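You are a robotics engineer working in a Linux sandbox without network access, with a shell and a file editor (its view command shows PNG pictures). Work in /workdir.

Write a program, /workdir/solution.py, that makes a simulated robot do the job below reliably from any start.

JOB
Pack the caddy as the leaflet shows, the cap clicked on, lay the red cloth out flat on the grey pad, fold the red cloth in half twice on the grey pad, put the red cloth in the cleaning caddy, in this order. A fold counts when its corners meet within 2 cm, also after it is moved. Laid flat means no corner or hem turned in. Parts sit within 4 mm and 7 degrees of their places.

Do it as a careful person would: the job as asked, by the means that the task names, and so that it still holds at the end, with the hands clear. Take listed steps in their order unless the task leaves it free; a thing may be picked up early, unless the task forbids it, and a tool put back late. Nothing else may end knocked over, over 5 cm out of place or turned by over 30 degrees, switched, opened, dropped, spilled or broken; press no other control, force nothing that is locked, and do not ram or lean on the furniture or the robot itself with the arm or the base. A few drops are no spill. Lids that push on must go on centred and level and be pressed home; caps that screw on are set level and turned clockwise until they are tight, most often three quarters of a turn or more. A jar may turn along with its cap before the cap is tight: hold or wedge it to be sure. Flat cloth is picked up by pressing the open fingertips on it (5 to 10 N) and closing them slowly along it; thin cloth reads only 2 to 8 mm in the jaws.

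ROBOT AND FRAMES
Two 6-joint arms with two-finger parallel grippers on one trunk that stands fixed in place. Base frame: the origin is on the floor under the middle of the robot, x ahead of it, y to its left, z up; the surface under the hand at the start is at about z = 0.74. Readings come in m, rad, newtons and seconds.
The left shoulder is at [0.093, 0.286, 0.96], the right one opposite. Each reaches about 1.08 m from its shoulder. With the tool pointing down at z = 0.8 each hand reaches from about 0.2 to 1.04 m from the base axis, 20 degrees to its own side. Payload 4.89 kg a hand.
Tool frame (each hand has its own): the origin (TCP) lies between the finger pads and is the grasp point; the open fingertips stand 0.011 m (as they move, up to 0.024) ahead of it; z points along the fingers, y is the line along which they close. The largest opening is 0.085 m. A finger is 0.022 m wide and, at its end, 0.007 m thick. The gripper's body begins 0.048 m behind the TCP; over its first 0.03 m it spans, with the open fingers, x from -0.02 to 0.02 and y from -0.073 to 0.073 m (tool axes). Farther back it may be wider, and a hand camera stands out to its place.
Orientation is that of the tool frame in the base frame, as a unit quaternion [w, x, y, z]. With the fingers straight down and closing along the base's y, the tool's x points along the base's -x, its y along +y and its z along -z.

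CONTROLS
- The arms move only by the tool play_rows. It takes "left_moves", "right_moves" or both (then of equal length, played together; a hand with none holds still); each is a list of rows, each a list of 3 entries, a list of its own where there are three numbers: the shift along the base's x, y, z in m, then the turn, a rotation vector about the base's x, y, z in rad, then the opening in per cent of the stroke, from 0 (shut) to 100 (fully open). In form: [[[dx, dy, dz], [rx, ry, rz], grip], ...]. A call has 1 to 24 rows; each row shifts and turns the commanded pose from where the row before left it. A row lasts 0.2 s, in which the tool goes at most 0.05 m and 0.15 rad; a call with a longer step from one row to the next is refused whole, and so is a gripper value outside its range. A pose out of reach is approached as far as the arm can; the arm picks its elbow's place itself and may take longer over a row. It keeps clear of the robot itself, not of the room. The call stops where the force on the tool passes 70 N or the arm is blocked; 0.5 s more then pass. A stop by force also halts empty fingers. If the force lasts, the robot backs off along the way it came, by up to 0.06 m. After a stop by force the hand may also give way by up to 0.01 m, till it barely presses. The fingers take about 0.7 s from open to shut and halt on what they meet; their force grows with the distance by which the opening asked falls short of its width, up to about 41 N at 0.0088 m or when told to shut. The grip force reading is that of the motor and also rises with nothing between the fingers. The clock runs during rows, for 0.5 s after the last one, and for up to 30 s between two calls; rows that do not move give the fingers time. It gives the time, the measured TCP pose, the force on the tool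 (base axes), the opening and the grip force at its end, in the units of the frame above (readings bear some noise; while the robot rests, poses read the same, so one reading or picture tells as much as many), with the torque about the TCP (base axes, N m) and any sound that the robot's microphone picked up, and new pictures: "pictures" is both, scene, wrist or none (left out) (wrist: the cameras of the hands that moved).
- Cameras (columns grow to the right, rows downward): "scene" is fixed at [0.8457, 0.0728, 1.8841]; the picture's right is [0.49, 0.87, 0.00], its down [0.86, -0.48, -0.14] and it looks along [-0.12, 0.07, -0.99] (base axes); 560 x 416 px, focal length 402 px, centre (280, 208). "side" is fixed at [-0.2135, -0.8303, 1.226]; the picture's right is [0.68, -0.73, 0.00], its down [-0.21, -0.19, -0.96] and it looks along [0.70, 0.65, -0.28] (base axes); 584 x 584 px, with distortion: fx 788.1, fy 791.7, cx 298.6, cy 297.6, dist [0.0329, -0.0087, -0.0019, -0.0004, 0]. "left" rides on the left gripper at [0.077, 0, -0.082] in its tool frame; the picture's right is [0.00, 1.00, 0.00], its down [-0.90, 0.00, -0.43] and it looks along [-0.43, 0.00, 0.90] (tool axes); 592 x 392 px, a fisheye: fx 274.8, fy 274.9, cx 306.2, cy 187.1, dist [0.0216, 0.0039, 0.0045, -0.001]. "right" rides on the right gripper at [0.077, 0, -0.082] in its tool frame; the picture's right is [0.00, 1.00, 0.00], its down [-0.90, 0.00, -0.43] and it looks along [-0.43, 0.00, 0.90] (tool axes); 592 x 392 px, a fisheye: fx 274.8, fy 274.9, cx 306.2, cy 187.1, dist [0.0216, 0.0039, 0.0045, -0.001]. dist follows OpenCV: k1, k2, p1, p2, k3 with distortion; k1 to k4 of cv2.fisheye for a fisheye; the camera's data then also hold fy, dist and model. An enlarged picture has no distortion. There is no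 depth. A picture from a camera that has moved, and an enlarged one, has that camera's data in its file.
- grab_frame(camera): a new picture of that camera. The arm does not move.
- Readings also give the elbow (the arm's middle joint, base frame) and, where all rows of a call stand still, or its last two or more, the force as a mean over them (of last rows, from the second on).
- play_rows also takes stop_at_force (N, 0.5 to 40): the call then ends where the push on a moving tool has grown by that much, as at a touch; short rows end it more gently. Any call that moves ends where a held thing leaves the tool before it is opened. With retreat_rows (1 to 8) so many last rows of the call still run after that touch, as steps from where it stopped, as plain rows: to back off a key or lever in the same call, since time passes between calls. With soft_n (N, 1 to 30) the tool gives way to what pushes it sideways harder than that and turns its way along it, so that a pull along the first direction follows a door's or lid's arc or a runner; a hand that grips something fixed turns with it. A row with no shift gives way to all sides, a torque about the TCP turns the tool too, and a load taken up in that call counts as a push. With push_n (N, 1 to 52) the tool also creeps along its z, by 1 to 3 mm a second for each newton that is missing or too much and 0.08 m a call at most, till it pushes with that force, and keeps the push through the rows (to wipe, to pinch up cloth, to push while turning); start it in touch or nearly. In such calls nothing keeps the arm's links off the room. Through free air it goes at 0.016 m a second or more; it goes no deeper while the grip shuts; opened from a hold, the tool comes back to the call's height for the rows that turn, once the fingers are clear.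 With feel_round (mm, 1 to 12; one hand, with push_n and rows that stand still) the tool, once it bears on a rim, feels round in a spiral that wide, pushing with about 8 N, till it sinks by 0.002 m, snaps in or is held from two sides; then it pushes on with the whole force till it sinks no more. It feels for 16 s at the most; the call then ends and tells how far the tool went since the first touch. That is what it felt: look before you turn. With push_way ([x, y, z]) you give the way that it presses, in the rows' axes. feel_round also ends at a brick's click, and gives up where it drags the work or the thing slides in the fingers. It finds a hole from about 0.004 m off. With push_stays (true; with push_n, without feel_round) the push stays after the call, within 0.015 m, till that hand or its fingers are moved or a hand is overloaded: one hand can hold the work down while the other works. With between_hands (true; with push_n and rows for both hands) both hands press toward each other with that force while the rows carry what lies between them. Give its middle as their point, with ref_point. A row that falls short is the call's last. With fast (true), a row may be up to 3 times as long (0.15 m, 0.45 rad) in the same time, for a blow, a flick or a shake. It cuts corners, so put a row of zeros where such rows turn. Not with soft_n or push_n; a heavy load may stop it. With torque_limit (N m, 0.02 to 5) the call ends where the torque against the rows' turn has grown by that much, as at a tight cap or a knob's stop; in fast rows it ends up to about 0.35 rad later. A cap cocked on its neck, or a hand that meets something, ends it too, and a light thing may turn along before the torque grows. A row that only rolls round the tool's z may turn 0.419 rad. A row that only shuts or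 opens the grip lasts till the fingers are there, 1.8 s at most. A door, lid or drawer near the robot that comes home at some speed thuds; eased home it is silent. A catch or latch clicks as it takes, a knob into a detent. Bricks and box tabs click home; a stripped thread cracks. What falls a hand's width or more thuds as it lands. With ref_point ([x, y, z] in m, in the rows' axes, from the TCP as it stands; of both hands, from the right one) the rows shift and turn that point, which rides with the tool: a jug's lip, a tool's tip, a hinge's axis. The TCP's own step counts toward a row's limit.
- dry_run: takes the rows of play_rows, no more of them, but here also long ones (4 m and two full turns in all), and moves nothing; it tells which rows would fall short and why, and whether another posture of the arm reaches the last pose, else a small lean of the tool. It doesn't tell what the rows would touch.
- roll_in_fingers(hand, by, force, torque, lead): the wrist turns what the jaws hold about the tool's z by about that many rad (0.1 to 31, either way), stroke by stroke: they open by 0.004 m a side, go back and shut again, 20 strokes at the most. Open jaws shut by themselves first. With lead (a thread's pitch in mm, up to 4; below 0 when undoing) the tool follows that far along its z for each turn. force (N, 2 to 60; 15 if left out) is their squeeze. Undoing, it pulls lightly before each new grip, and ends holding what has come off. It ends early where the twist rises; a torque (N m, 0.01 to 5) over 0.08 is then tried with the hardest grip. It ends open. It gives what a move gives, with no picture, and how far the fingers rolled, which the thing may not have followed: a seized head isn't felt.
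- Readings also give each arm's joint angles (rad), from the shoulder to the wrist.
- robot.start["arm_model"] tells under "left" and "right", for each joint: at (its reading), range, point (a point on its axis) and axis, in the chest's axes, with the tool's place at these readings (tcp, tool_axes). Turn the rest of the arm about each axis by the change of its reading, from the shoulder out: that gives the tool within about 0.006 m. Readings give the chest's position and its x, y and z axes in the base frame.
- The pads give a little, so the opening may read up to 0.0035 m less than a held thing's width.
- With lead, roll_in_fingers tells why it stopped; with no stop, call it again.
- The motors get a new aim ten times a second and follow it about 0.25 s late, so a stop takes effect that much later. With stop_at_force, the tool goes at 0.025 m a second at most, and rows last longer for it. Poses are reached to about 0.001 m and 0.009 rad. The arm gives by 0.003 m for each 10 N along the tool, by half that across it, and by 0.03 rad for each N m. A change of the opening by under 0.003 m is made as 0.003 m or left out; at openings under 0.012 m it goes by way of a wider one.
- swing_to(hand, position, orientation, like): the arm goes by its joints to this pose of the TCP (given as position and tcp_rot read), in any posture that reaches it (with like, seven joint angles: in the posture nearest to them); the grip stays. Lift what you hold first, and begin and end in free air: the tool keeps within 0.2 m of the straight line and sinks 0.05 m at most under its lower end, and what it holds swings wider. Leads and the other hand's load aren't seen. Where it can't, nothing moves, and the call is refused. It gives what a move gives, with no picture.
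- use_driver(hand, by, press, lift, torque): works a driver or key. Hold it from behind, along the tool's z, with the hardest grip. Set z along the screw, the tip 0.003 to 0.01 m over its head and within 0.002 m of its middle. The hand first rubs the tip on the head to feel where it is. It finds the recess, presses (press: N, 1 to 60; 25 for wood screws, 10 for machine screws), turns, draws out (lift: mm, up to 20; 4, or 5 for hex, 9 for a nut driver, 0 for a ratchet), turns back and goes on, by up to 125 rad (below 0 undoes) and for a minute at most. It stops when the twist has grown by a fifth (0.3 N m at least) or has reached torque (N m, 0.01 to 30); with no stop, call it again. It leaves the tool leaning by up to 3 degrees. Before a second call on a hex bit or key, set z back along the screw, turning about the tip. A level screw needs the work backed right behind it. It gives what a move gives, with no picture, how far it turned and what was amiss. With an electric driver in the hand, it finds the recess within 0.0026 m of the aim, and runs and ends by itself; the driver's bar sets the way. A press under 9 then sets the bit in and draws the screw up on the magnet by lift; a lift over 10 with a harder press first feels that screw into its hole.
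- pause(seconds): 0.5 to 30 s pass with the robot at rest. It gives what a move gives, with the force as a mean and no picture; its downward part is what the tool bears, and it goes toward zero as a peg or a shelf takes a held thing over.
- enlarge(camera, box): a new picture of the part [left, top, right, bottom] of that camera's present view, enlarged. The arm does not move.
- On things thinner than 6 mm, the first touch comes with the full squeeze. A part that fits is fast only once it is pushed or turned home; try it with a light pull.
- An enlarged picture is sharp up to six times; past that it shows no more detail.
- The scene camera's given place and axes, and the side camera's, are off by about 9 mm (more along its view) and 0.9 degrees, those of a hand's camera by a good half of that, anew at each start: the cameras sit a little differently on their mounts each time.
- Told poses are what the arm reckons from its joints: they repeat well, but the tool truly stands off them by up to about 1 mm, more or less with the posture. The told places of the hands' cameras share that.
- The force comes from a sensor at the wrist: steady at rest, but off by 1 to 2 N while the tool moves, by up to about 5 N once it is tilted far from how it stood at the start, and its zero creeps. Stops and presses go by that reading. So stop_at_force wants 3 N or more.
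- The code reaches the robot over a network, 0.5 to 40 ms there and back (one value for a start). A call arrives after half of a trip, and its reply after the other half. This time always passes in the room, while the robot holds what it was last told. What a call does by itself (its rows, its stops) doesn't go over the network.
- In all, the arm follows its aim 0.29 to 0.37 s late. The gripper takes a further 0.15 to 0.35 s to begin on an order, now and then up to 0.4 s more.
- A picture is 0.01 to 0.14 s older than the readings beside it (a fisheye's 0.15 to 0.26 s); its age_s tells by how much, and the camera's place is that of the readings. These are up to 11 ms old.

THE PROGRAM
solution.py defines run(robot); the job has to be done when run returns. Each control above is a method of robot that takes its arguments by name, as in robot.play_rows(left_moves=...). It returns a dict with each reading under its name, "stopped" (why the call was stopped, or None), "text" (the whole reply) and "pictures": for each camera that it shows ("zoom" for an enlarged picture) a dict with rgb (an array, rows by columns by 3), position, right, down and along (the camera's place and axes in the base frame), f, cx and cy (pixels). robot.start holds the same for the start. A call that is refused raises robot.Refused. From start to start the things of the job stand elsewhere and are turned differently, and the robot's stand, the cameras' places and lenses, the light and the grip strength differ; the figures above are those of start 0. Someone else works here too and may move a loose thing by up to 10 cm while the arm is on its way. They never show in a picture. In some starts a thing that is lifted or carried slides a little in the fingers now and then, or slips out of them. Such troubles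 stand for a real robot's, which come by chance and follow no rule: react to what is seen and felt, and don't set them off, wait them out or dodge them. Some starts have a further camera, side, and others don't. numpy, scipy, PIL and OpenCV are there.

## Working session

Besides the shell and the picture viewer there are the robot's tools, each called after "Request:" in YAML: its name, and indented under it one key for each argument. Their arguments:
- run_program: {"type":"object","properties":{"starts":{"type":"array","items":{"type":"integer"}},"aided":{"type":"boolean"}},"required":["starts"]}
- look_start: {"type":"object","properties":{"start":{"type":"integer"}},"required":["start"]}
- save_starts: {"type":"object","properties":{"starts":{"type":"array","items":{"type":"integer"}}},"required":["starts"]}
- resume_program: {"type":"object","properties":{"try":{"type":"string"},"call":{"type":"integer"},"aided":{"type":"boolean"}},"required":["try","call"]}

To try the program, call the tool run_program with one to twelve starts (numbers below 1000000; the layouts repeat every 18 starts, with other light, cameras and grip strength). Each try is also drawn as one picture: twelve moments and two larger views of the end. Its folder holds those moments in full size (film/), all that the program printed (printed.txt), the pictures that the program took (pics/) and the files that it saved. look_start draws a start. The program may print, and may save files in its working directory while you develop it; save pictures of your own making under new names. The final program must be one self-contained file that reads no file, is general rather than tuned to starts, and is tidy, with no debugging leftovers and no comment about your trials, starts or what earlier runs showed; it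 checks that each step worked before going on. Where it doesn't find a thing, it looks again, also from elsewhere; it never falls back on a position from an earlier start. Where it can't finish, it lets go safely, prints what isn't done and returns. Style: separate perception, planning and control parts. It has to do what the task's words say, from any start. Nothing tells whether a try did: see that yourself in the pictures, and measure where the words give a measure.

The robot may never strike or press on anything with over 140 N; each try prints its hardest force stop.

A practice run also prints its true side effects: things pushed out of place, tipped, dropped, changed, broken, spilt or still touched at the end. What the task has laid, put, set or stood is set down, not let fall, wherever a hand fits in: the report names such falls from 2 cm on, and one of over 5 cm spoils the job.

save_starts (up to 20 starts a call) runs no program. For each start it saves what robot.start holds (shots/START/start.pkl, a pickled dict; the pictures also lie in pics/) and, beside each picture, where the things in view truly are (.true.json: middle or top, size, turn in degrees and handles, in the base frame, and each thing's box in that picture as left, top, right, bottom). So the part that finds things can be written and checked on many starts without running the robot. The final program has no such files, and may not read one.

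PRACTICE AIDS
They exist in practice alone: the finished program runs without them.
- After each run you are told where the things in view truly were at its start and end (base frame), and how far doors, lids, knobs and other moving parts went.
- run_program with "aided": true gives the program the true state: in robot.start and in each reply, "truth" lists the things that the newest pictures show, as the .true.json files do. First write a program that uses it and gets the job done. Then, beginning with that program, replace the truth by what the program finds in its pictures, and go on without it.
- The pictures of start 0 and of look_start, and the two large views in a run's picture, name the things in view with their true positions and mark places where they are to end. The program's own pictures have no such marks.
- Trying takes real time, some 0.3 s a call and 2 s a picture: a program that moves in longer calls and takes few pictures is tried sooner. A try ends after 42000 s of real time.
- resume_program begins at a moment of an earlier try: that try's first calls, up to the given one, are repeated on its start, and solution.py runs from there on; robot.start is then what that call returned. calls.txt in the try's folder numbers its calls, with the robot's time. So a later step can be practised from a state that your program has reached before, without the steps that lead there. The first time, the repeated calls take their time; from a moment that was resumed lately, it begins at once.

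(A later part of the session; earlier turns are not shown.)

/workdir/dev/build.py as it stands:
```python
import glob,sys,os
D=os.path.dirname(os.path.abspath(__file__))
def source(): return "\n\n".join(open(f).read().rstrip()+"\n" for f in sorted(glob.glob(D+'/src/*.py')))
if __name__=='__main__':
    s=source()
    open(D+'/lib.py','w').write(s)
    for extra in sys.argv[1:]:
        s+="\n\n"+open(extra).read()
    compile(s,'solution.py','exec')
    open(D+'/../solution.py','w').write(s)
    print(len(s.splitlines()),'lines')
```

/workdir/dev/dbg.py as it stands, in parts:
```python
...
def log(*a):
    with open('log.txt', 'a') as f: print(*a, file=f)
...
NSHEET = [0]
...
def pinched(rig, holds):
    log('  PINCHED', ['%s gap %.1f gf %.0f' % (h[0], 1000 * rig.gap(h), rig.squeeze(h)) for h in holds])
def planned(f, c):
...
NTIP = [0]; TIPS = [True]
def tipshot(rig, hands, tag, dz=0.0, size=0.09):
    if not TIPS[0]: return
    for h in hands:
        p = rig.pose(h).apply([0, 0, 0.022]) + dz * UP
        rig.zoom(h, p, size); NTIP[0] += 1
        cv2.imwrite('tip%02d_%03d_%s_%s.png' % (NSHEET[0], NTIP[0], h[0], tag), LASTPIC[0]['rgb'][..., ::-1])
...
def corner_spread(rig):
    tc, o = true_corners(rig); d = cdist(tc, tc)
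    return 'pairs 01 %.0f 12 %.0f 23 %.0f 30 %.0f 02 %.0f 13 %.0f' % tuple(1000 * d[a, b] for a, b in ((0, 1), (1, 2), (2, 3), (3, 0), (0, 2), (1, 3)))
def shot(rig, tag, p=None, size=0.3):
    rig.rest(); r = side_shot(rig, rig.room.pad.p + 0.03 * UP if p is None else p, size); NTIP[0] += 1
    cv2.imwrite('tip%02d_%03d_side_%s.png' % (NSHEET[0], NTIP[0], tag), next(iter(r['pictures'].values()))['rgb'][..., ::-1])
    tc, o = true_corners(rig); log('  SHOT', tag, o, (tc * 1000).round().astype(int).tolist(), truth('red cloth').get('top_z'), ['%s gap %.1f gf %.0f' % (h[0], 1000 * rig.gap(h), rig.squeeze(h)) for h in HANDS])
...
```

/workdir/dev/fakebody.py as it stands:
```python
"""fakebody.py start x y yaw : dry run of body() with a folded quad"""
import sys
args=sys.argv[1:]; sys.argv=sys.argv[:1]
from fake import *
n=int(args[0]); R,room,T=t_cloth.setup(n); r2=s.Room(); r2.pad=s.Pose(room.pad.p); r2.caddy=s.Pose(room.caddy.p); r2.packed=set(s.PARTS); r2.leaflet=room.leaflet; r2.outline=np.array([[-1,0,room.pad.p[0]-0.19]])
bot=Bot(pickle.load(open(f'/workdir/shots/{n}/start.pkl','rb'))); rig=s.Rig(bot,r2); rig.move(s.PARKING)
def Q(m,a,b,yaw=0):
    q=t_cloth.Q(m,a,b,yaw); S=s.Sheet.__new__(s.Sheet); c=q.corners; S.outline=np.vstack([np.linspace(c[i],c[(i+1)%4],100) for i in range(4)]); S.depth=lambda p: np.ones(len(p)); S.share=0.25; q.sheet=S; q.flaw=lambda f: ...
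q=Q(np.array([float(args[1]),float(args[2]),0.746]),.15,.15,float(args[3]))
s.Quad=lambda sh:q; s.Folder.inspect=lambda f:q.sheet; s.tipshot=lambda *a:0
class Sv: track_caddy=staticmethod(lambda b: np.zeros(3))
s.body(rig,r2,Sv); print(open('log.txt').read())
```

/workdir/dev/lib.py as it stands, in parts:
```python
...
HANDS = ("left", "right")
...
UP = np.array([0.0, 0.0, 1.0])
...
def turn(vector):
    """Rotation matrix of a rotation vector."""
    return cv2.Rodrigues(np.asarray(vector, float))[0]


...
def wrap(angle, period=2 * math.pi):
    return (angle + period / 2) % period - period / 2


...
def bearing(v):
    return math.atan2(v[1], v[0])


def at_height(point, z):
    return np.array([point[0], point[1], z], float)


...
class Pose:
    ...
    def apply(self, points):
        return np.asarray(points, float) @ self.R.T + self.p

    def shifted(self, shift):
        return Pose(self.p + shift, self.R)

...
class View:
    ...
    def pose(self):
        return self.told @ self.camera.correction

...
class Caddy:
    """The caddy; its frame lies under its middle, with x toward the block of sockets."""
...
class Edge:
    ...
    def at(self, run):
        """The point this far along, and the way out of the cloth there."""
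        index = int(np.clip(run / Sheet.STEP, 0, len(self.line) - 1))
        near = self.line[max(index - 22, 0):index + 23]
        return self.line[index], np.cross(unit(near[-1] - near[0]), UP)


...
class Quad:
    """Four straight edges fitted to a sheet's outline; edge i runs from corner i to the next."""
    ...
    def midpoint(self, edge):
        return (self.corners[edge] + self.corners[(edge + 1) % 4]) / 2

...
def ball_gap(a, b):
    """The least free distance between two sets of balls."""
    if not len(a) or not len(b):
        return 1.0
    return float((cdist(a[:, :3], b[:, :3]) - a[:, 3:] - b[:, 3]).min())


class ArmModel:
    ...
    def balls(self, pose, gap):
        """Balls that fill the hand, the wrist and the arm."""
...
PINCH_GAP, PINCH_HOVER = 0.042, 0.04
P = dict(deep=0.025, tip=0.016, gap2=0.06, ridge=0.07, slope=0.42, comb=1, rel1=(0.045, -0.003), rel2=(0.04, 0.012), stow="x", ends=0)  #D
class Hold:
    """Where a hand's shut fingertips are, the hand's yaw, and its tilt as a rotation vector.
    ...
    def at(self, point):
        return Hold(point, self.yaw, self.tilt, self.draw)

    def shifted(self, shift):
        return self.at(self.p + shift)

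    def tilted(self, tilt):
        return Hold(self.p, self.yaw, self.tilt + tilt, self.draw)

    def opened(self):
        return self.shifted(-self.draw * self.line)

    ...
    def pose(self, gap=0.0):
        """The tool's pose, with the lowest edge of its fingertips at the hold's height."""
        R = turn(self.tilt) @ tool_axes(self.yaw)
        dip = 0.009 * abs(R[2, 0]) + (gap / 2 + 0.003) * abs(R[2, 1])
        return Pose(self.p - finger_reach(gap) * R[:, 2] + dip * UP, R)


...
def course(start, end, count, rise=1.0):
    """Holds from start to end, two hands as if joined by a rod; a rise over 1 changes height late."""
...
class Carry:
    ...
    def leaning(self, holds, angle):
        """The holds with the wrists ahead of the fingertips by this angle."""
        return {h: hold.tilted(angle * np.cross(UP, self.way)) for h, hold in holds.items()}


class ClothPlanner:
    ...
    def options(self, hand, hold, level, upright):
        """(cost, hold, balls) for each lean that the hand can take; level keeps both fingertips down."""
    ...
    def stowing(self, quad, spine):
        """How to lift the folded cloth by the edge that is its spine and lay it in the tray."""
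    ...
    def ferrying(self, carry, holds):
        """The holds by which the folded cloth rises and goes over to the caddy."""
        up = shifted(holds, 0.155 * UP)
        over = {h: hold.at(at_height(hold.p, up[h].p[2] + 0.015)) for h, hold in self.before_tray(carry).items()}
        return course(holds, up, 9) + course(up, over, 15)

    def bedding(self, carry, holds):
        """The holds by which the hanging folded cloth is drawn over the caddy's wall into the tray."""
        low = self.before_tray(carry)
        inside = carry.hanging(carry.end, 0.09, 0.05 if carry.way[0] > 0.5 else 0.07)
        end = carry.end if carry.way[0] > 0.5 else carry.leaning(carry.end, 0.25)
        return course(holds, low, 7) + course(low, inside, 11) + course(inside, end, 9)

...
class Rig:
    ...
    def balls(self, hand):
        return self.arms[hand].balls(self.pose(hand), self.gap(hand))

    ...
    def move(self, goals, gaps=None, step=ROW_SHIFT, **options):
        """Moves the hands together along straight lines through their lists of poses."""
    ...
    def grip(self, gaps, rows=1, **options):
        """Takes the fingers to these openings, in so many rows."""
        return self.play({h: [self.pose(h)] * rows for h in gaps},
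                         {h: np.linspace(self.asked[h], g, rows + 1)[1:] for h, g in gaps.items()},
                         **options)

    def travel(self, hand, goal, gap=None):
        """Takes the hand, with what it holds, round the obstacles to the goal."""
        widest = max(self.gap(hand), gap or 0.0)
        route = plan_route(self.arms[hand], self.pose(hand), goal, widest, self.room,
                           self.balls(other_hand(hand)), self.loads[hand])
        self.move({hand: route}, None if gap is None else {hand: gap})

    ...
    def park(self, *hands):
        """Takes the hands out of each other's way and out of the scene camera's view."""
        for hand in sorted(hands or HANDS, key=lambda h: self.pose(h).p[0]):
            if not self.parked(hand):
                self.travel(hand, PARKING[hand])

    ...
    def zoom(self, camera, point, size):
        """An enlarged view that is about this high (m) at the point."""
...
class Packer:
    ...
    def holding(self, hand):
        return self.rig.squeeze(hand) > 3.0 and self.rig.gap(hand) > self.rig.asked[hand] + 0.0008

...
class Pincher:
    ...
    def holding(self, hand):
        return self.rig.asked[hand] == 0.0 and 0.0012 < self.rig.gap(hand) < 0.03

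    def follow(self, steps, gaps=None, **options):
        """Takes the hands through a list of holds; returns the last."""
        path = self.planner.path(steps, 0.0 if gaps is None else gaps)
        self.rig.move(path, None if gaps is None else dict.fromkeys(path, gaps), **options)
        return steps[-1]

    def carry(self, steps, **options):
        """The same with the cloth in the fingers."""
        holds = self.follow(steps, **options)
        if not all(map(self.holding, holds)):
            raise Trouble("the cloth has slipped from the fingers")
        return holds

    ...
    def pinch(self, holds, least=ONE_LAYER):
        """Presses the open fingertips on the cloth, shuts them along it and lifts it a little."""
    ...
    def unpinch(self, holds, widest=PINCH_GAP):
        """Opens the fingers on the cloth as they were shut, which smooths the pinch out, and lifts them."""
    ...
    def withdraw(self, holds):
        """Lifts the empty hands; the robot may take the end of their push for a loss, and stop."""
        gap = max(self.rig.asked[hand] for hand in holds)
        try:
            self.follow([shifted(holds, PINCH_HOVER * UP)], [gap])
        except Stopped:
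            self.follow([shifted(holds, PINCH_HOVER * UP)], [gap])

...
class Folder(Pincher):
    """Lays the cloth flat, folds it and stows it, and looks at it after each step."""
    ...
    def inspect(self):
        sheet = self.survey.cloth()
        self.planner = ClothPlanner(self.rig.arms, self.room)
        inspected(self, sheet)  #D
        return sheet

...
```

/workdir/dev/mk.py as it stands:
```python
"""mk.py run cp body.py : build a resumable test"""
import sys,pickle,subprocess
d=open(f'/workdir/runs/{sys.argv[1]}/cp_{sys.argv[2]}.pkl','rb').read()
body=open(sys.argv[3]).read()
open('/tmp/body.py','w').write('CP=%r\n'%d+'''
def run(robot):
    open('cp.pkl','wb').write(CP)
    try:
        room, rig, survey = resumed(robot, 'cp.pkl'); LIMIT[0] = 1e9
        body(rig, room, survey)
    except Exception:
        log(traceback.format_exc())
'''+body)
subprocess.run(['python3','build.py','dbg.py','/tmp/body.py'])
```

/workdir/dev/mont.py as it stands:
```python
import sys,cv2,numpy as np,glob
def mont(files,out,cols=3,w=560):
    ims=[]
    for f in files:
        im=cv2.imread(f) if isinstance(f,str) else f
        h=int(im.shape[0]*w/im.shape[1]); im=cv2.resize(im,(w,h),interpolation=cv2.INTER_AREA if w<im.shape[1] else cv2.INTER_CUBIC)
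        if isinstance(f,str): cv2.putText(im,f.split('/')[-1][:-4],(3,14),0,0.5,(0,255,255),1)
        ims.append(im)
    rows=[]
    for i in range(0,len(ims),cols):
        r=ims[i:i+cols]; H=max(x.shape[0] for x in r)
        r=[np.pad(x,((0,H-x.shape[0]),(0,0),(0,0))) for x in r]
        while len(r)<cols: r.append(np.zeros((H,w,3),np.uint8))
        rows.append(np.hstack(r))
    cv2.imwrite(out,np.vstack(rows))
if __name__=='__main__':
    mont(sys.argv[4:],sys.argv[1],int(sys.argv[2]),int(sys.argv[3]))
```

View /workdir/v/a.png

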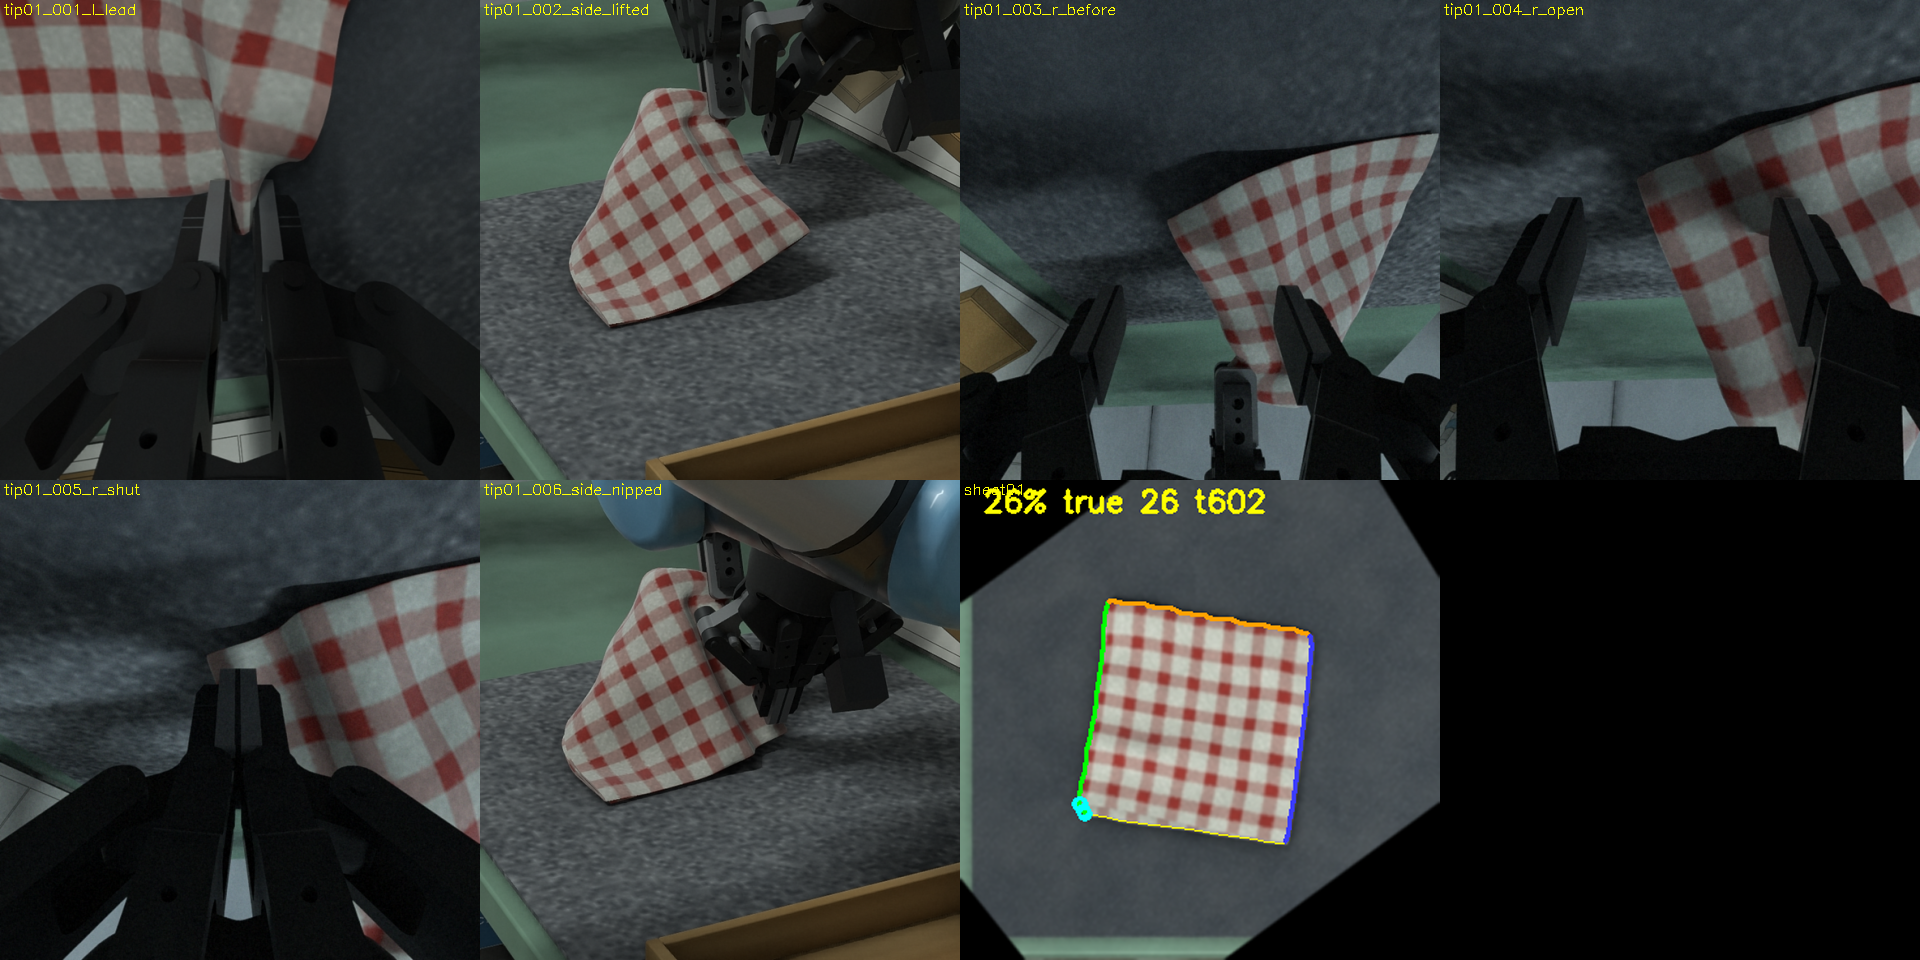

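```bash
cd /workdir/runs; for d in 030_*; do n=$(grep -c STOWED $d/log.txt); if [ $n -gt 0 ]; then echo "== $d"; grep -E "^START" $d/log.txt | sed 's/.*{/{/' | cut -c1-200; grep -A40 "FOLD 2" $d/log.txt | grep -E "FOLD|SHOT|STOWED|PLAN|PINCHED" | cut -c1-200; ls $d | grep -E "tip.*(ferry|stowed)"; fi; done
```

```text
== 030_start0
{'deep': 0.03, 'tip': 0.008, 'gap2': 0.06, 'ridge': 0.07, 'stow': 4}
FOLD 2 None pairs 01 51 12 89 23 13 30 60 02 68 13 80
  PLAN cost 1.3 way [0. 1. 0.]  r [0.722 0.024 0.746] yaw 1.34 lean 0.08 draw -21 -> [ 0.734 -0.272  0.754] swing -1.35 lean 0.25
  PINCHED ['r gap 4.5 gf 9']
  SHOT ferry 0.09 [[674, -376, 803], [707, -360, 839], [673, -403, 795], [676, -410, 810]] 0.943 ['l gap 21.9 gf 0', 'r gap 4.5 gf 8']
  SHOT stowed 0.24 [[666, -335, 751], [703, -334, 759], [667, -386, 750], [676, -386, 760]] 0.769 ['l gap 21.9 gf 0', 'r gap 42.0 gf 0']
STOWED pairs 01 38 12 64 23 13 30 53 02 51 13 59
tip19_003_side_ferry.png
tip19_004_side_stowed.png
== 030_start1
{'deep': 0.038, 'tip': 0.008, 'gap2': 0.06, 'ridge': 0.07, 'stow': 2}
FOLD 2 its outline is ragged pairs 01 15 12 4 23 32 30 42 02 15 13 35
  PLAN cost 0.1 way [-0.7 -0.7  0. ]  r [ 0.676 -0.182  0.746] yaw 0.72 lean 0.00 draw 0 -> [ 0.686 -0.5    0.752] swing 0.07 lean 0.00
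  PINCHED ['r gap 3.5 gf 9']
  SHOT ferry 0.15 [[863, -331, 845], [824, -398, 819], [803, -386, 807], [759, -390, 807]] 1.004 ['l gap 21.6 gf 0', 'r gap 3.5 gf 8']
  SHOT stowed 0.23 [[794, -365, 747], [816, -424, 747], [800, -392, 749], [755, -393, 747]] 0.784 ['l gap 21.6 gf 0', 'r gap 42.5 gf 0']
STOWED pairs 01 63 12 36 23 45 30 48 02 28 13 68
tip08_003_side_ferry.png
tip08_004_side_stowed.png
== 030_start11
{'deep': 0.045, 'tip': 0.008, 'gap2': 0.06, 'ridge': 0.07, 'stow': 4}
FOLD 2 None pairs 01 17 12 9 23 71 30 58 02 13 13 71
  PLAN cost 1.3 way [-0.  1.  0.]  r [0.679 0.07  0.746] yaw 1.36 lean 0.08 draw -21 -> [ 0.729 -0.218  0.753] swing -1.35 lean 0.25
  PINCHED ['r gap 6.0 gf 11']
  SHOT ferry 0.07 [[661, -322, 799], [673, -342, 796], [659, -343, 808], [668, -320, 820]] 0.952 ['l gap 21.6 gf 0', 'r gap 4.8 gf 26']
  SHOT stowed 0.24 [[665, -318, 747], [672, -315, 749], [668, -334, 747], [670, -286, 747]] 0.781 ['l gap 21.6 gf 0', 'r gap 41.6 gf 0']
STOWED pairs 01 8 12 20 23 48 30 32 02 16 13 29
tip08_003_side_ferry.png
tip08_004_side_stowed.png
== 030_start14
{'deep': 0.03, 'tip': 0.008, 'gap2': 0.06, 'ridge': 0.07, 'stow': 5}
FOLD 2 None pairs 01 18 12 13 23 21 30 4 02 18 13 21
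  PLAN cost 1.5 way [0. 1. 0.]  r [0.692 0.1   0.747] yaw 6.18 lean 0.00 draw 0 -> [ 0.765 -0.182  0.754] swing -1.47 lean 0.00
  PINCHED ['r gap 2.0 gf 23']
  PINCHED ['r gap 6.0 gf 18']
  SHOT ferry 0.11 [[745, -380, 820], [738, -362, 820], [727, -372, 843], [746, -384, 831]] 0.965 ['l gap 22.0 gf 0', 'r gap 6.0 gf 17']
  SHOT stowed 0.19 [[725, -320, 747], [753, -283, 753], [702, -299, 747], [726, -317, 750]] 0.794 ['l gap 22.0 gf 0', 'r gap 42.5 gf 0']
STOWED pairs 01 47 12 54 23 30 30 4 02 31 13 44
tip18_003_side_ferry.png
tip18_004_side_stowed.png
== 030_start15
{'deep': 0.038, 'tip': 0.008, 'gap2': 0.06, 'ridge': 0.07, 'stow': 4}
FOLD 2 its sides measure [164, 145, 140, 152] mm pairs 01 37 12 6 23 42 30 15 02 36 13 45
  PLAN cost 1.3 way [-0. -1. -0.]  r [ 0.719 -0.119  0.746] yaw -1.31 lean 0.08 draw 21 -> [ 0.73  -0.474  0.753] swing 1.31 lean 0.25
  PINCHED ['r gap 3.4 gf 30']
  SHOT ferry 0.09 [[672, -365, 790], [687, -393, 795], [682, -399, 790], [681, -344, 798]] 0.943 ['l gap 21.7 gf 0', 'r gap 3.4 gf 30']
  SHOT stowed 0.24 [[674, -364, 749], [686, -383, 748], [683, -392, 747], [669, -361, 758]] 0.774 ['l gap 21.7 gf 0', 'r gap 41.4 gf 0']
STOWED pairs 01 22 12 10 23 36 30 11 02 29 13 30
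tip16_003_side_ferry.png
tip16_004_side_stowed.png
== 030_start16
{'deep': 0.045, 'tip': 0.008, 'gap2': 0.06, 'ridge': 0.07, 'stow': 2}
FOLD 2 None pairs 01 47 12 8 23 8 30 49 02 51 13 5
  PLAN cost 0.1 way [-0.7 -0.7  0. ]  r [ 0.702 -0.081  0.746] yaw 0.89 lean 0.00 draw -0 -> [ 0.69  -0.398  0.752] swing -0.10 lean 0.00
  PINCHED ['r gap 2.9 gf 11']
  PINCHED ['r gap 4.4 gf 41']
  SHOT ferry 0.11 [[837, -243, 856], [866, -234, 885], [870, -234, 875], [867, -243, 863]] 1.006 ['l gap 22.4 gf 0', 'r gap 4.4 gf 41']
  SHOT stowed 0.19 [[799, -297, 747], [797, -294, 758], [817, -298, 752], [819, -309, 748]] 0.79 ['l gap 22.4 gf 0', 'r gap 42.1 gf 0']
STOWED pairs 01 12 12 21 23 12 30 23 02 19 13 28
tip08_003_side_ferry.png
tip08_004_side_stowed.png
```

```bash
cd /workdir; python3 dev/mont.py v/a.png 4 450 runs/030_start{14,11,16,15}/tip*_side_{ferry,stowed}.png runs/031_start1/tip*side_{ferry,stowed}.png runs/032_start9/film/*11*.png 2>&1 | tail -1; ls runs/032_start9/film
```

```text
00_0s.png
01_25s.png
02_56s.png
03_96s.png
04_123s.png
05_157s.png
06_202s.png
07_267s.png
08_341s.png
09_478s.png
10_597s.png
11_646s.png
```

View /workdir/v/a.png

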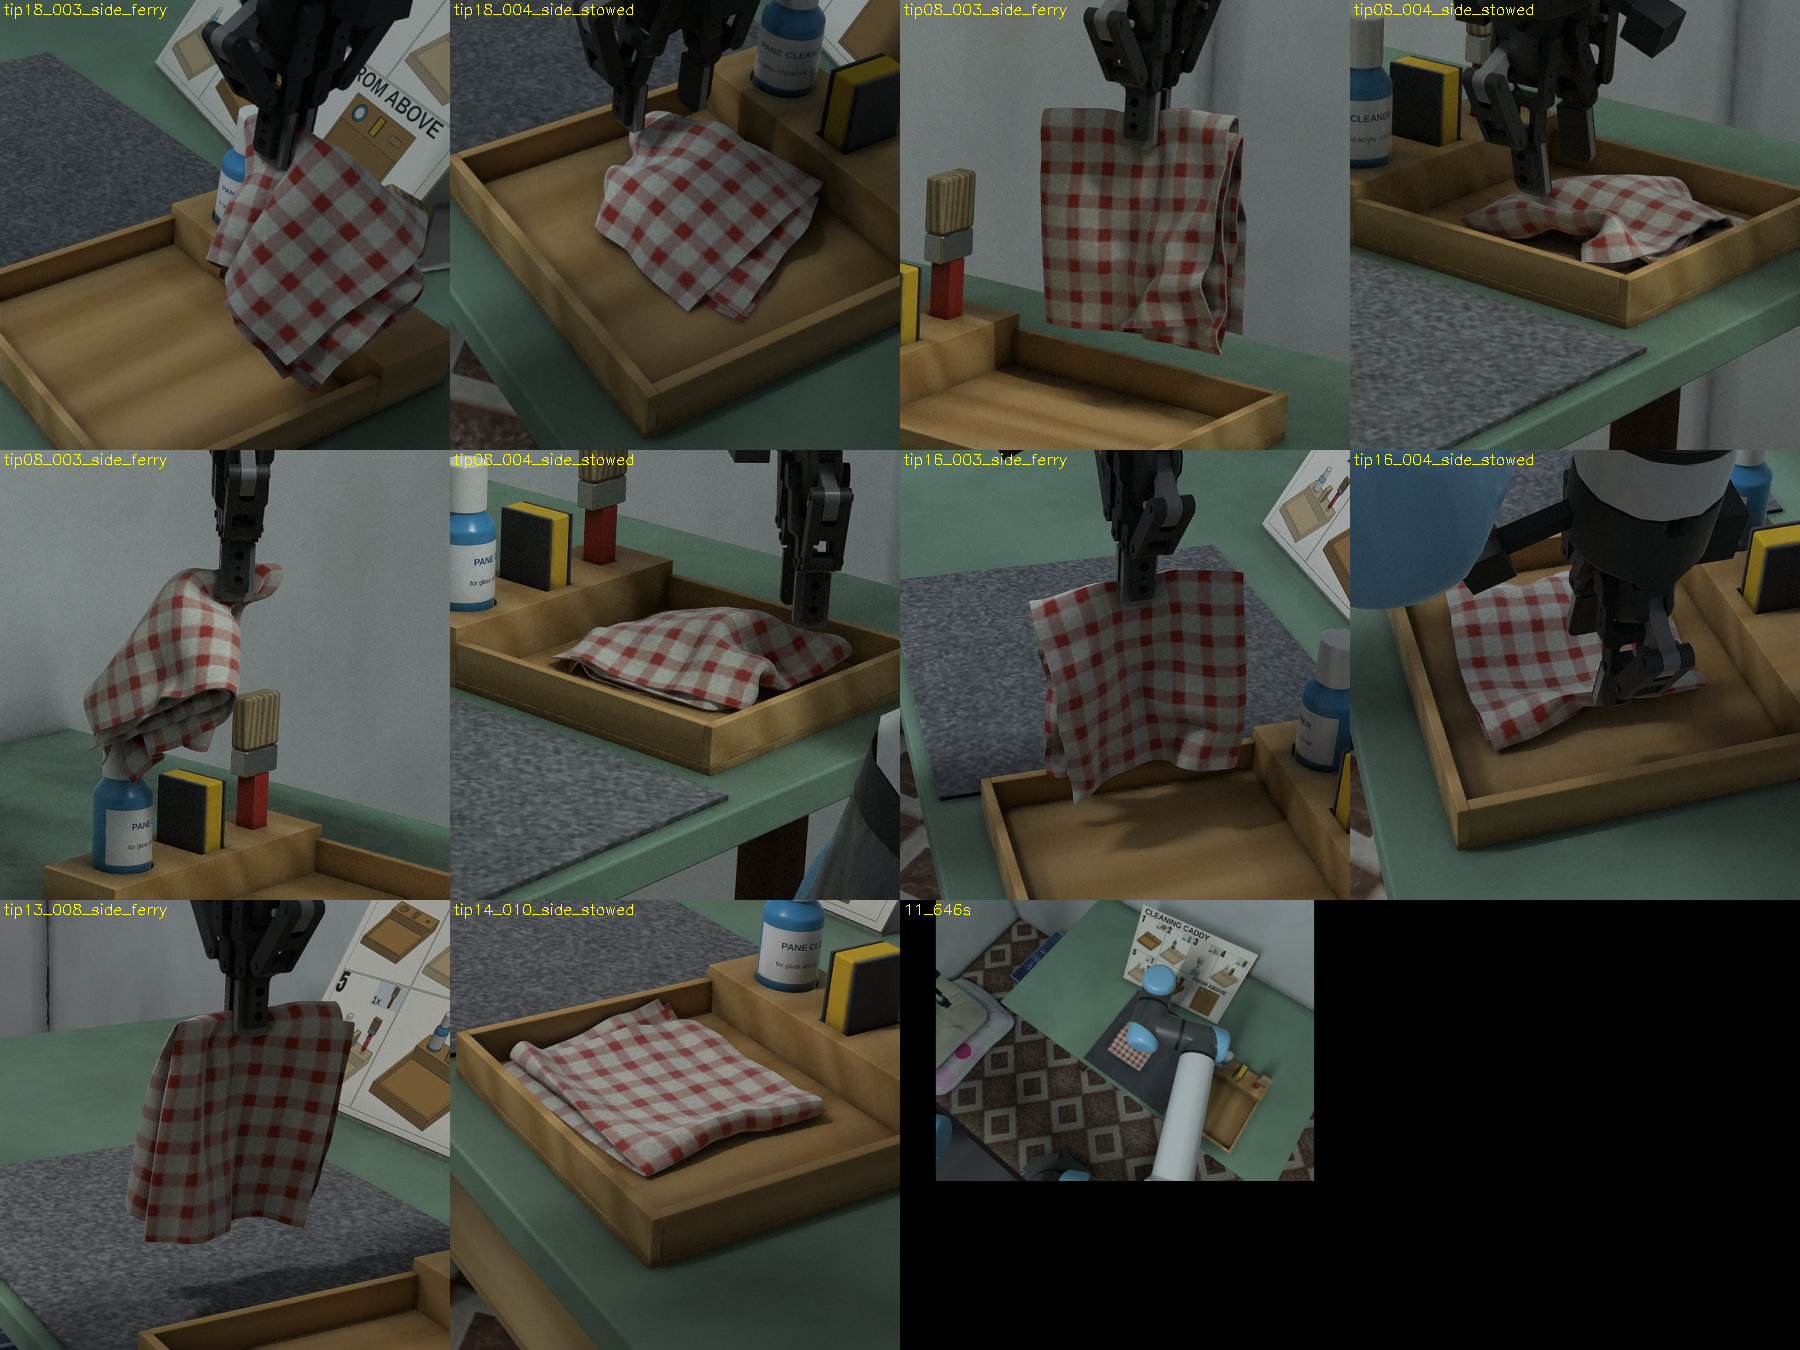

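```bash
cd /workdir/dev; cat > b_a.py <<'EOF'
X = dict(a=0.0, inset=0.006, h=0.062, far=0.072, lean=0.0, draw=0.0)
def body(rig, room, survey):
    f = Folder(rig, room, survey)
    quad = Quad(f.inspect()); spine = 0; pl = f.planner; caddy = room.caddy
    out, mid = quad.outs[spine], quad.midpoint(spine); side = np.cross(UP, out)
    log('X', X, mid, out)
    lead = Hold(mid + X['a'] * side - X['inset'] * out, bearing(out))
    lead.draw = X['draw']; lead.p += lead.draw * lead.line
    lead = pl.options('right', lead, True, 3.0)[0][1]; log('lead', lead.p, lead.tilt)
    held = f.pinch({'right': lead}, 0.0025)
    tipshot(rig, ['right'], 'lead', 0, 0.14)
    way = -caddy.R[:, 1]; swing = wrap(bearing(way) - bearing(out)); pivot = quad.corners[3]
    up = Hold(lead.p + X['h'] * UP, lead.yaw)
    steps = course(held, {'right': up}, 6)
    for t in np.arange(1, 17) / 16:
        steps.append({'right': Hold(pivot + turn(UP * swing * t) @ (up.p - pivot), up.yaw + swing * t)})
    f.carry(steps[:6]); shot(rig, 'lifted', mid + 0.03 * UP - 0.06 * out)
    holds = f.carry(steps[6:]); shot(rig, 'turned', holds['right'].p - 0.03 * UP - 0.06 * way)
    end = Hold(caddy.apply(Caddy.TRAY_MIDDLE) + X['far'] * way + X['a'] * np.cross(UP, way) + 0.003 * UP, up.yaw + swing, draw=lead.draw)
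    mid1 = {'right': end.shifted(-0.06 * way + (X['h'] - 0.012) * UP)}
    holds = f.carry(course(holds, mid1, 10)); shot(rig, 'over', caddy.apply(Caddy.TRAY_MIDDLE))
    holds = f.carry(course(holds, {'right': end}, 8))
    shot(rig, "down", room.caddy.apply(Caddy.TRAY_MIDDLE))
    f.unpinch(holds)
    f.inspect(); shot(rig, "stowed", room.caddy.apply(Caddy.TRAY_MIDDLE))
    log("STOWED", corner_spread(rig))
EOF
python3 mk.py 031_start9 fold2 b_a.py; python3 fakebody.py 9 0.752 -0.018 -0.16 | cut -c1-150
```

```text
3067 lines
    t2.1 8  l [0.45 0.5  1.05] gap 85.0 gf 0 F [0 0 0] r [ 0.45 -0.5   1.05] gap 85.0 gf 0 F [0 0 0]  
X {'a': 0.0, 'inset': 0.006, 'h': 0.062, 'far': 0.072, 'lean': 0.0, 'draw': 0.0} [ 0.826  -0.0299  0.746 ] [ 0.9872 -0.1593  0.    ]
lead [ 0.8201 -0.029   0.746 ] [-0. -0.  0.]
    t6.2 18  r [ 0.8201 -0.029   0.8076] gap 42.0 gf 0 F [0 0 0]  
    t7.5 4 {'stop_at_force': 5.0} r [ 0.8201 -0.029   0.7736] gap 42.0 gf 0 F [0 0 0]  
    t9.2 6 {'push_n': 7.0} r [ 0.8201 -0.029   0.7736] gap 42.0 gf 0 F [0. 0. 7.]  
  press right F 7.0 off -0 z 0.7520
    t12.3 13  r [ 0.8201 -0.029   0.7752] gap 4.0 gf 0 F [0 0 0]  
    t13.6 4  r [ 0.8201 -0.029   0.7932] gap 4.0 gf 0 F [0 0 0]  
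  PINCHED ['r gap 4.0 gf 0']
    t15.3 6  r [ 0.8201 -0.029   0.832 ] gap 4.0 gf 0 F [0 0 0]  
    t19.0 16  r [ 0.741  -0.2241  0.832 ] gap 4.0 gf 0 F [0 0 0]  
    t21.5 10  r [ 0.739 -0.357  0.823] gap 4.0 gf 0 F [0 0 0]  
    t23.6 8  r [ 0.739 -0.417  0.773] gap 4.0 gf 0 F [0 0 0]  
    t25.7 8  r [ 0.739  -0.417   0.7706] gap 42.0 gf 0 F [0 0 0]  
    t26.4 1  r [ 0.739  -0.417   0.8106] gap 42.0 gf 0 F [0 0 0]  
STOWED 0
```

Request:
resume_program:
  try: "031_start9"
  call: 315
  aided: true

```text
start 9: the program ran to its end; ended at 670 s after 40 calls; force stops 0; side effects: none; picture: runs/033_start9/film.png
truly, at the start (base frame, m): mister bottle middle [0.864, 0.343, 0.803], turned -60.0 degrees; felt eraser middle [0.842, 0.197, 0.782], turned 113.0 degrees; dusting brush middle [0.662, 0.276, 0.748], turned -7.0 degrees; mister cap middle [1.002, 0.327, 0.756], turned -127.0 degrees; red cloth middle [0.768, 0.305, 0.764], its own corners [[0.742, 0.409, 0.749], [0.796, 0.337, 0.746], [0.712, 0.2, 0.741], [0.725, 0.36, 0.756]], 24% lying open; grey pad top [0.78, -0.035, 0.744], turned -90.0 degrees; cleaning caddy top [0.739, -0.345, 0.746], turned -90.0 degrees; cleaning caddy middle [0.77, -0.345, 0.761], turned -90.0 degrees
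truly, at the end (base frame, m): mister bottle middle [0.872, -0.279, 0.811], turned 175.0 degrees; felt eraser middle [0.87, -0.348, 0.79], turned 90.0 degrees; dusting brush middle [0.872, -0.418, 0.816], turned 90.0 degrees; mister cap middle [0.872, -0.279, 0.864], turned -122.0 degrees; red cloth middle [0.744, -0.352, 0.755], its own corners [[0.759, -0.286, 0.748], [0.802, -0.286, 0.749], [0.828, -0.298, 0.747], [0.829, -0.322, 0.748]], 23% lying open; grey pad top [0.78, -0.035, 0.744], turned -90.0 degrees; cleaning caddy top [0.734, -0.347, 0.746], turned -90.0 degrees
```

```bash
cd /workdir; cat > dev/show.sh <<'EOF'
d=$(ls -d /workdir/runs/* | tail -1); echo $d; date; grep -vE "^    t" $d/log.txt | cut -c1-200; grep STOP $d/log.txt | cut -c1-250
cd /workdir; python3 dev/mont.py v/a.png 4 ${1:-450} $d/tip*.png $(ls $d/sheet*.png | tail -1)
EOF
sh dev/show.sh
```

```text
/workdir/runs/033_start9
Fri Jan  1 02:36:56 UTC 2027
overview caddy  heap (array([ 0.7536, -0.019 ,  0.7697]), array([0.0743, 0.0736, 0.03  ]))
SHEET 1  area 0.259 true 0.26 [[694, 66, 745], [689, 63, 745], [687, 62, 746], [694, 65, 754]] hems ['154/149', '149/133', '148/131', '145/116'] t602 real 7
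  QUAD [[814, -101], [839, 44], [688, 67], [666, -82]] len [147. 153. 150. 150.] blunt [3. 1. 4. 2.] dents [2. 3. 2. 2.] bulge 2
X {'a': 0.0, 'inset': 0.006, 'h': 0.062, 'far': 0.072, 'lean': 0.0, 'draw': 0.0} [ 0.8268 -0.0285  0.7457] [ 0.9859 -0.1674  0.    ]
lead [ 0.8209 -0.0275  0.7457] [-0. -0.  0.]
  press right F 6.6 off -2 z 0.7488
  PINCHED ['r gap 2.0 gf 21']
  press right F 6.7 off -21 z 0.7481
  PINCHED ['r gap 3.2 gf 21']
  SHOT lifted 0.2 [[735, 65, 745], [725, 64, 745], [722, 63, 746], [742, 62, 749]] 0.827 ['l gap 21.6 gf 0', 'r gap 3.2 gf 21']
  SHOT turned 0.19 [[841, -144, 745], [841, -132, 745], [841, -129, 746], [838, -153, 748]] 0.828 ['l gap 21.6 gf 0', 'r gap 2.9 gf 21']
  SHOT over 0.19 [[758, -242, 759], [802, -242, 760], [830, -249, 756], [826, -278, 750]] 0.819 ['l gap 21.6 gf 0', 'r gap 2.9 gf 21']
  SHOT down 0.22 [[759, -285, 747], [802, -284, 749], [828, -297, 747], [825, -328, 748]] 0.778 ['l gap 21.6 gf 0', 'r gap 2.9 gf 21']
overview caddy err [-0.7 -1.6 -0.5] yaw 0.6/-90.0 heap (array([ 0.7466, -0.3521,  0.7697]), array([0.0716, 0.0723, 0.03  ]))
SHEET 2  area 0.225 true 0.23 [[759, -286, 748], [802, -286, 749], [828, -298, 747], [829, -322, 748]] hems ['147/116', '149/43', '64/34'] t668 real 481
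  QUAD [[802, -429], [834, -294], [688, -270], [667, -418]] len [138. 148. 150. 135.] blunt [22. 10.  6.  7.] dents [16.  7.  5. 16.] bulge 5
  SHOT stowed 0.23 [[759, -286, 748], [802, -286, 749], [828, -298, 747], [829, -322, 748]] 0.781 ['l gap 21.6 gf 0', 'r gap 41.9 gf 0']
STOWED pairs 01 43 12 29 23 24 30 79 02 70 13 45
```

View /workdir/v/a.png

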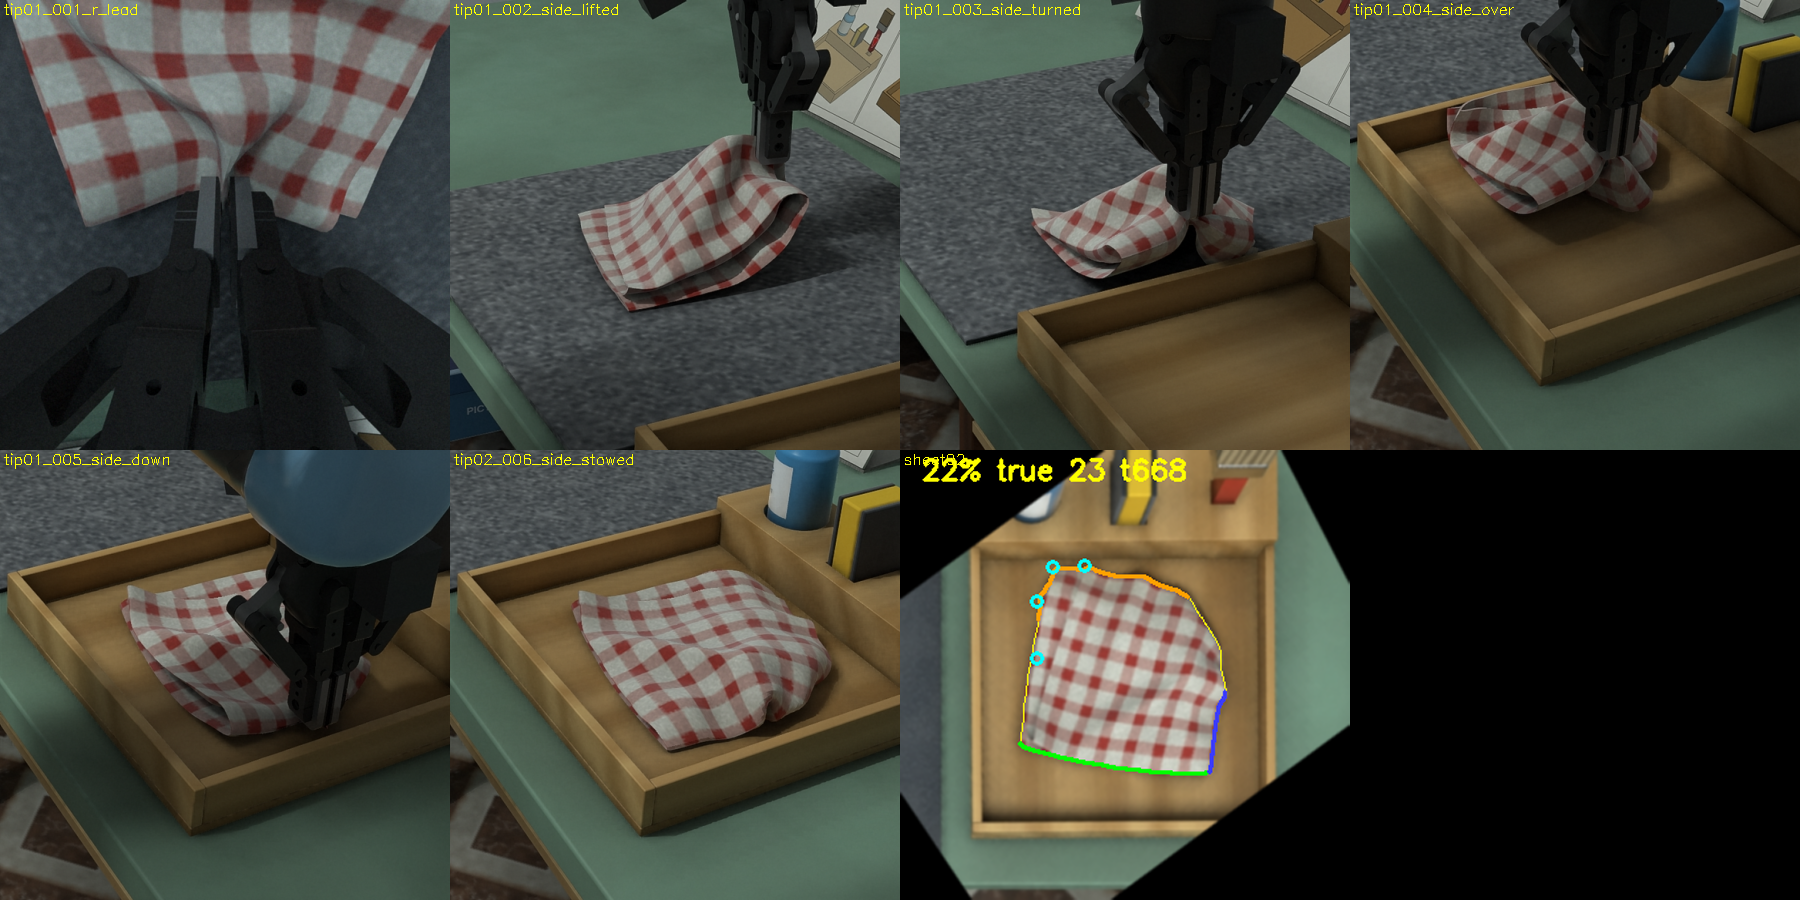

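```bash
cd /workdir/dev; cat > b_x1.py <<'EOF'
X = dict(a=0.053, inset=0.006, h=0.135, back=0.055, inw=0.0, lean=0.3, roll=0.6, slope=0.6, nip=(0.0, 0.03, 0.042), gap=0.075, way="y")
def top(rig, tag, p, size=0.25):
    rig.zoom('scene', p, size); NTIP[0] += 1
    cv2.imwrite('tip%02d_%03d_top_%s.png' % (NSHEET[0], NTIP[0], tag), LASTPIC[0]['rgb'][..., ::-1])
def body(rig, room, survey):
    f = Folder(rig, room, survey)
    quad = Quad(f.inspect()); spine = 0; pl = f.planner
    out, mid = quad.outs[spine], quad.midpoint(spine); side = np.cross(UP, out)
    log('X', X, mid, out)
    lead = Hold(mid + X['a'] * side - X['inset'] * out, bearing(out))
    lead.draw = -PINCH_GAP / 2; lead.p += lead.draw * lead.line
    lead = pl.options('left', lead, True, 3.0)[0][1]; log('lead', lead.p, lead.tilt)
    held = f.pinch({'left': lead}, 0.0045)
    up = {'left': lead.opened().shifted(X['h'] * UP - X['back'] * out - X['inw'] * side).tilted(X['lean'] * np.cross(UP, side) + X['roll'] * np.cross(UP, -out) - lead.tilt)}
    f.carry(course(held, up, 14)); tips = up['left'].p
    shot(rig, 'lifted', tips - 0.06 * UP - 0.03 * side)
    second = Hold(tips + X['nip'][0] * out - X['nip'][1] * side - X['nip'][2] * UP, bearing(out) + math.pi / 2, X['slope'] * np.cross(UP, -side))
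    nip = second.pose(); axis = nip.R[:, 2]
    log('ball gap', ball_gap(rig.balls('left'), rig.arms['right'].balls(nip, X['gap'])))
    rig.travel('right', nip.shifted(-0.12 * axis), X['gap'])
    tipshot(rig, ['right'], 'far', -0.08, 0.3)
    rig.move({'right': nip}, step=0.012)
    tipshot(rig, ['right'], 'open', 0, 0.16)
    rig.grip({'right': 0.0}); pinched(rig, HANDS)
    tipshot(rig, ['right'], 'shut', 0, 0.16)
    shot(rig, 'nipped', tips - 0.06 * UP - 0.03 * side)
    if not f.holding('right'): return
    rig.grip({'left': 0.025})
    q = rig.pose('left'); rig.move({'left': q.shifted(-0.06 * q.R[:, 2])}, step=0.015); rig.park('left')
    hang = {'right': second.at(at_height(second.p, 0.905)).tilted(-second.tilt)}
    f.carry(course({'right': second}, hang, 8))
    shot(rig, 'hang', rig.pose('right').p - 0.08 * UP)
    P['stow'] = X['way']
    carry = pl.stowing(quad, spine); carry.end = shifted(carry.end, 0.012 * carry.way); planned(f, carry)
    holds = f.carry(pl.ferrying(carry, {'right': hang['right'].shifted(-0.155 * UP)})[9:])
    shot(rig, "ferry", rig.pose("right").p - 0.08 * UP)
    steps = pl.bedding(carry, holds)
    f.carry(steps[:13]); shot(rig, 'comb', rig.pose('right').p - 0.04 * UP)
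    holds = f.carry(steps[13:] + course(steps[-1], carry.leaning(carry.end, 0.5), 3))
    shot(rig, "down", room.caddy.apply(Caddy.TRAY_MIDDLE))
    rig.grip({'right': 0.022})
    f.withdraw(f.follow(course(holds, shifted(holds, 0.012 * carry.way + 0.02 * UP), 4) + [shifted(holds, 0.03 * carry.way + 0.035 * UP)], [0.022] * 5))
    f.inspect(); shot(rig, "stowed", room.caddy.apply(Caddy.TRAY_MIDDLE))
    log("STOWED", corner_spread(rig))
EOF
python3 mk.py 031_start9 fold2 b_x1.py; python3 fakebody.py 9 0.752 -0.018 -0.16 | cut -c1-150
```

```text
3085 lines
Traceback (most recent call last):
  File "/workdir/dev/fakebody.py", line 12, in <module>
    s.body(rig,r2,Sv); print(open('log.txt').read())
    ~~~~~~^^^^^^^^^^^
  File "/workdir/solution.py", line 3054, in body
    held = f.pinch({'left': lead}, 0.0045)
  File "/workdir/solution.py", line 2619, in pinch
    raise Trouble("the fingers did not catch the cloth")
solution.Trouble: the fingers did not catch the cloth
```

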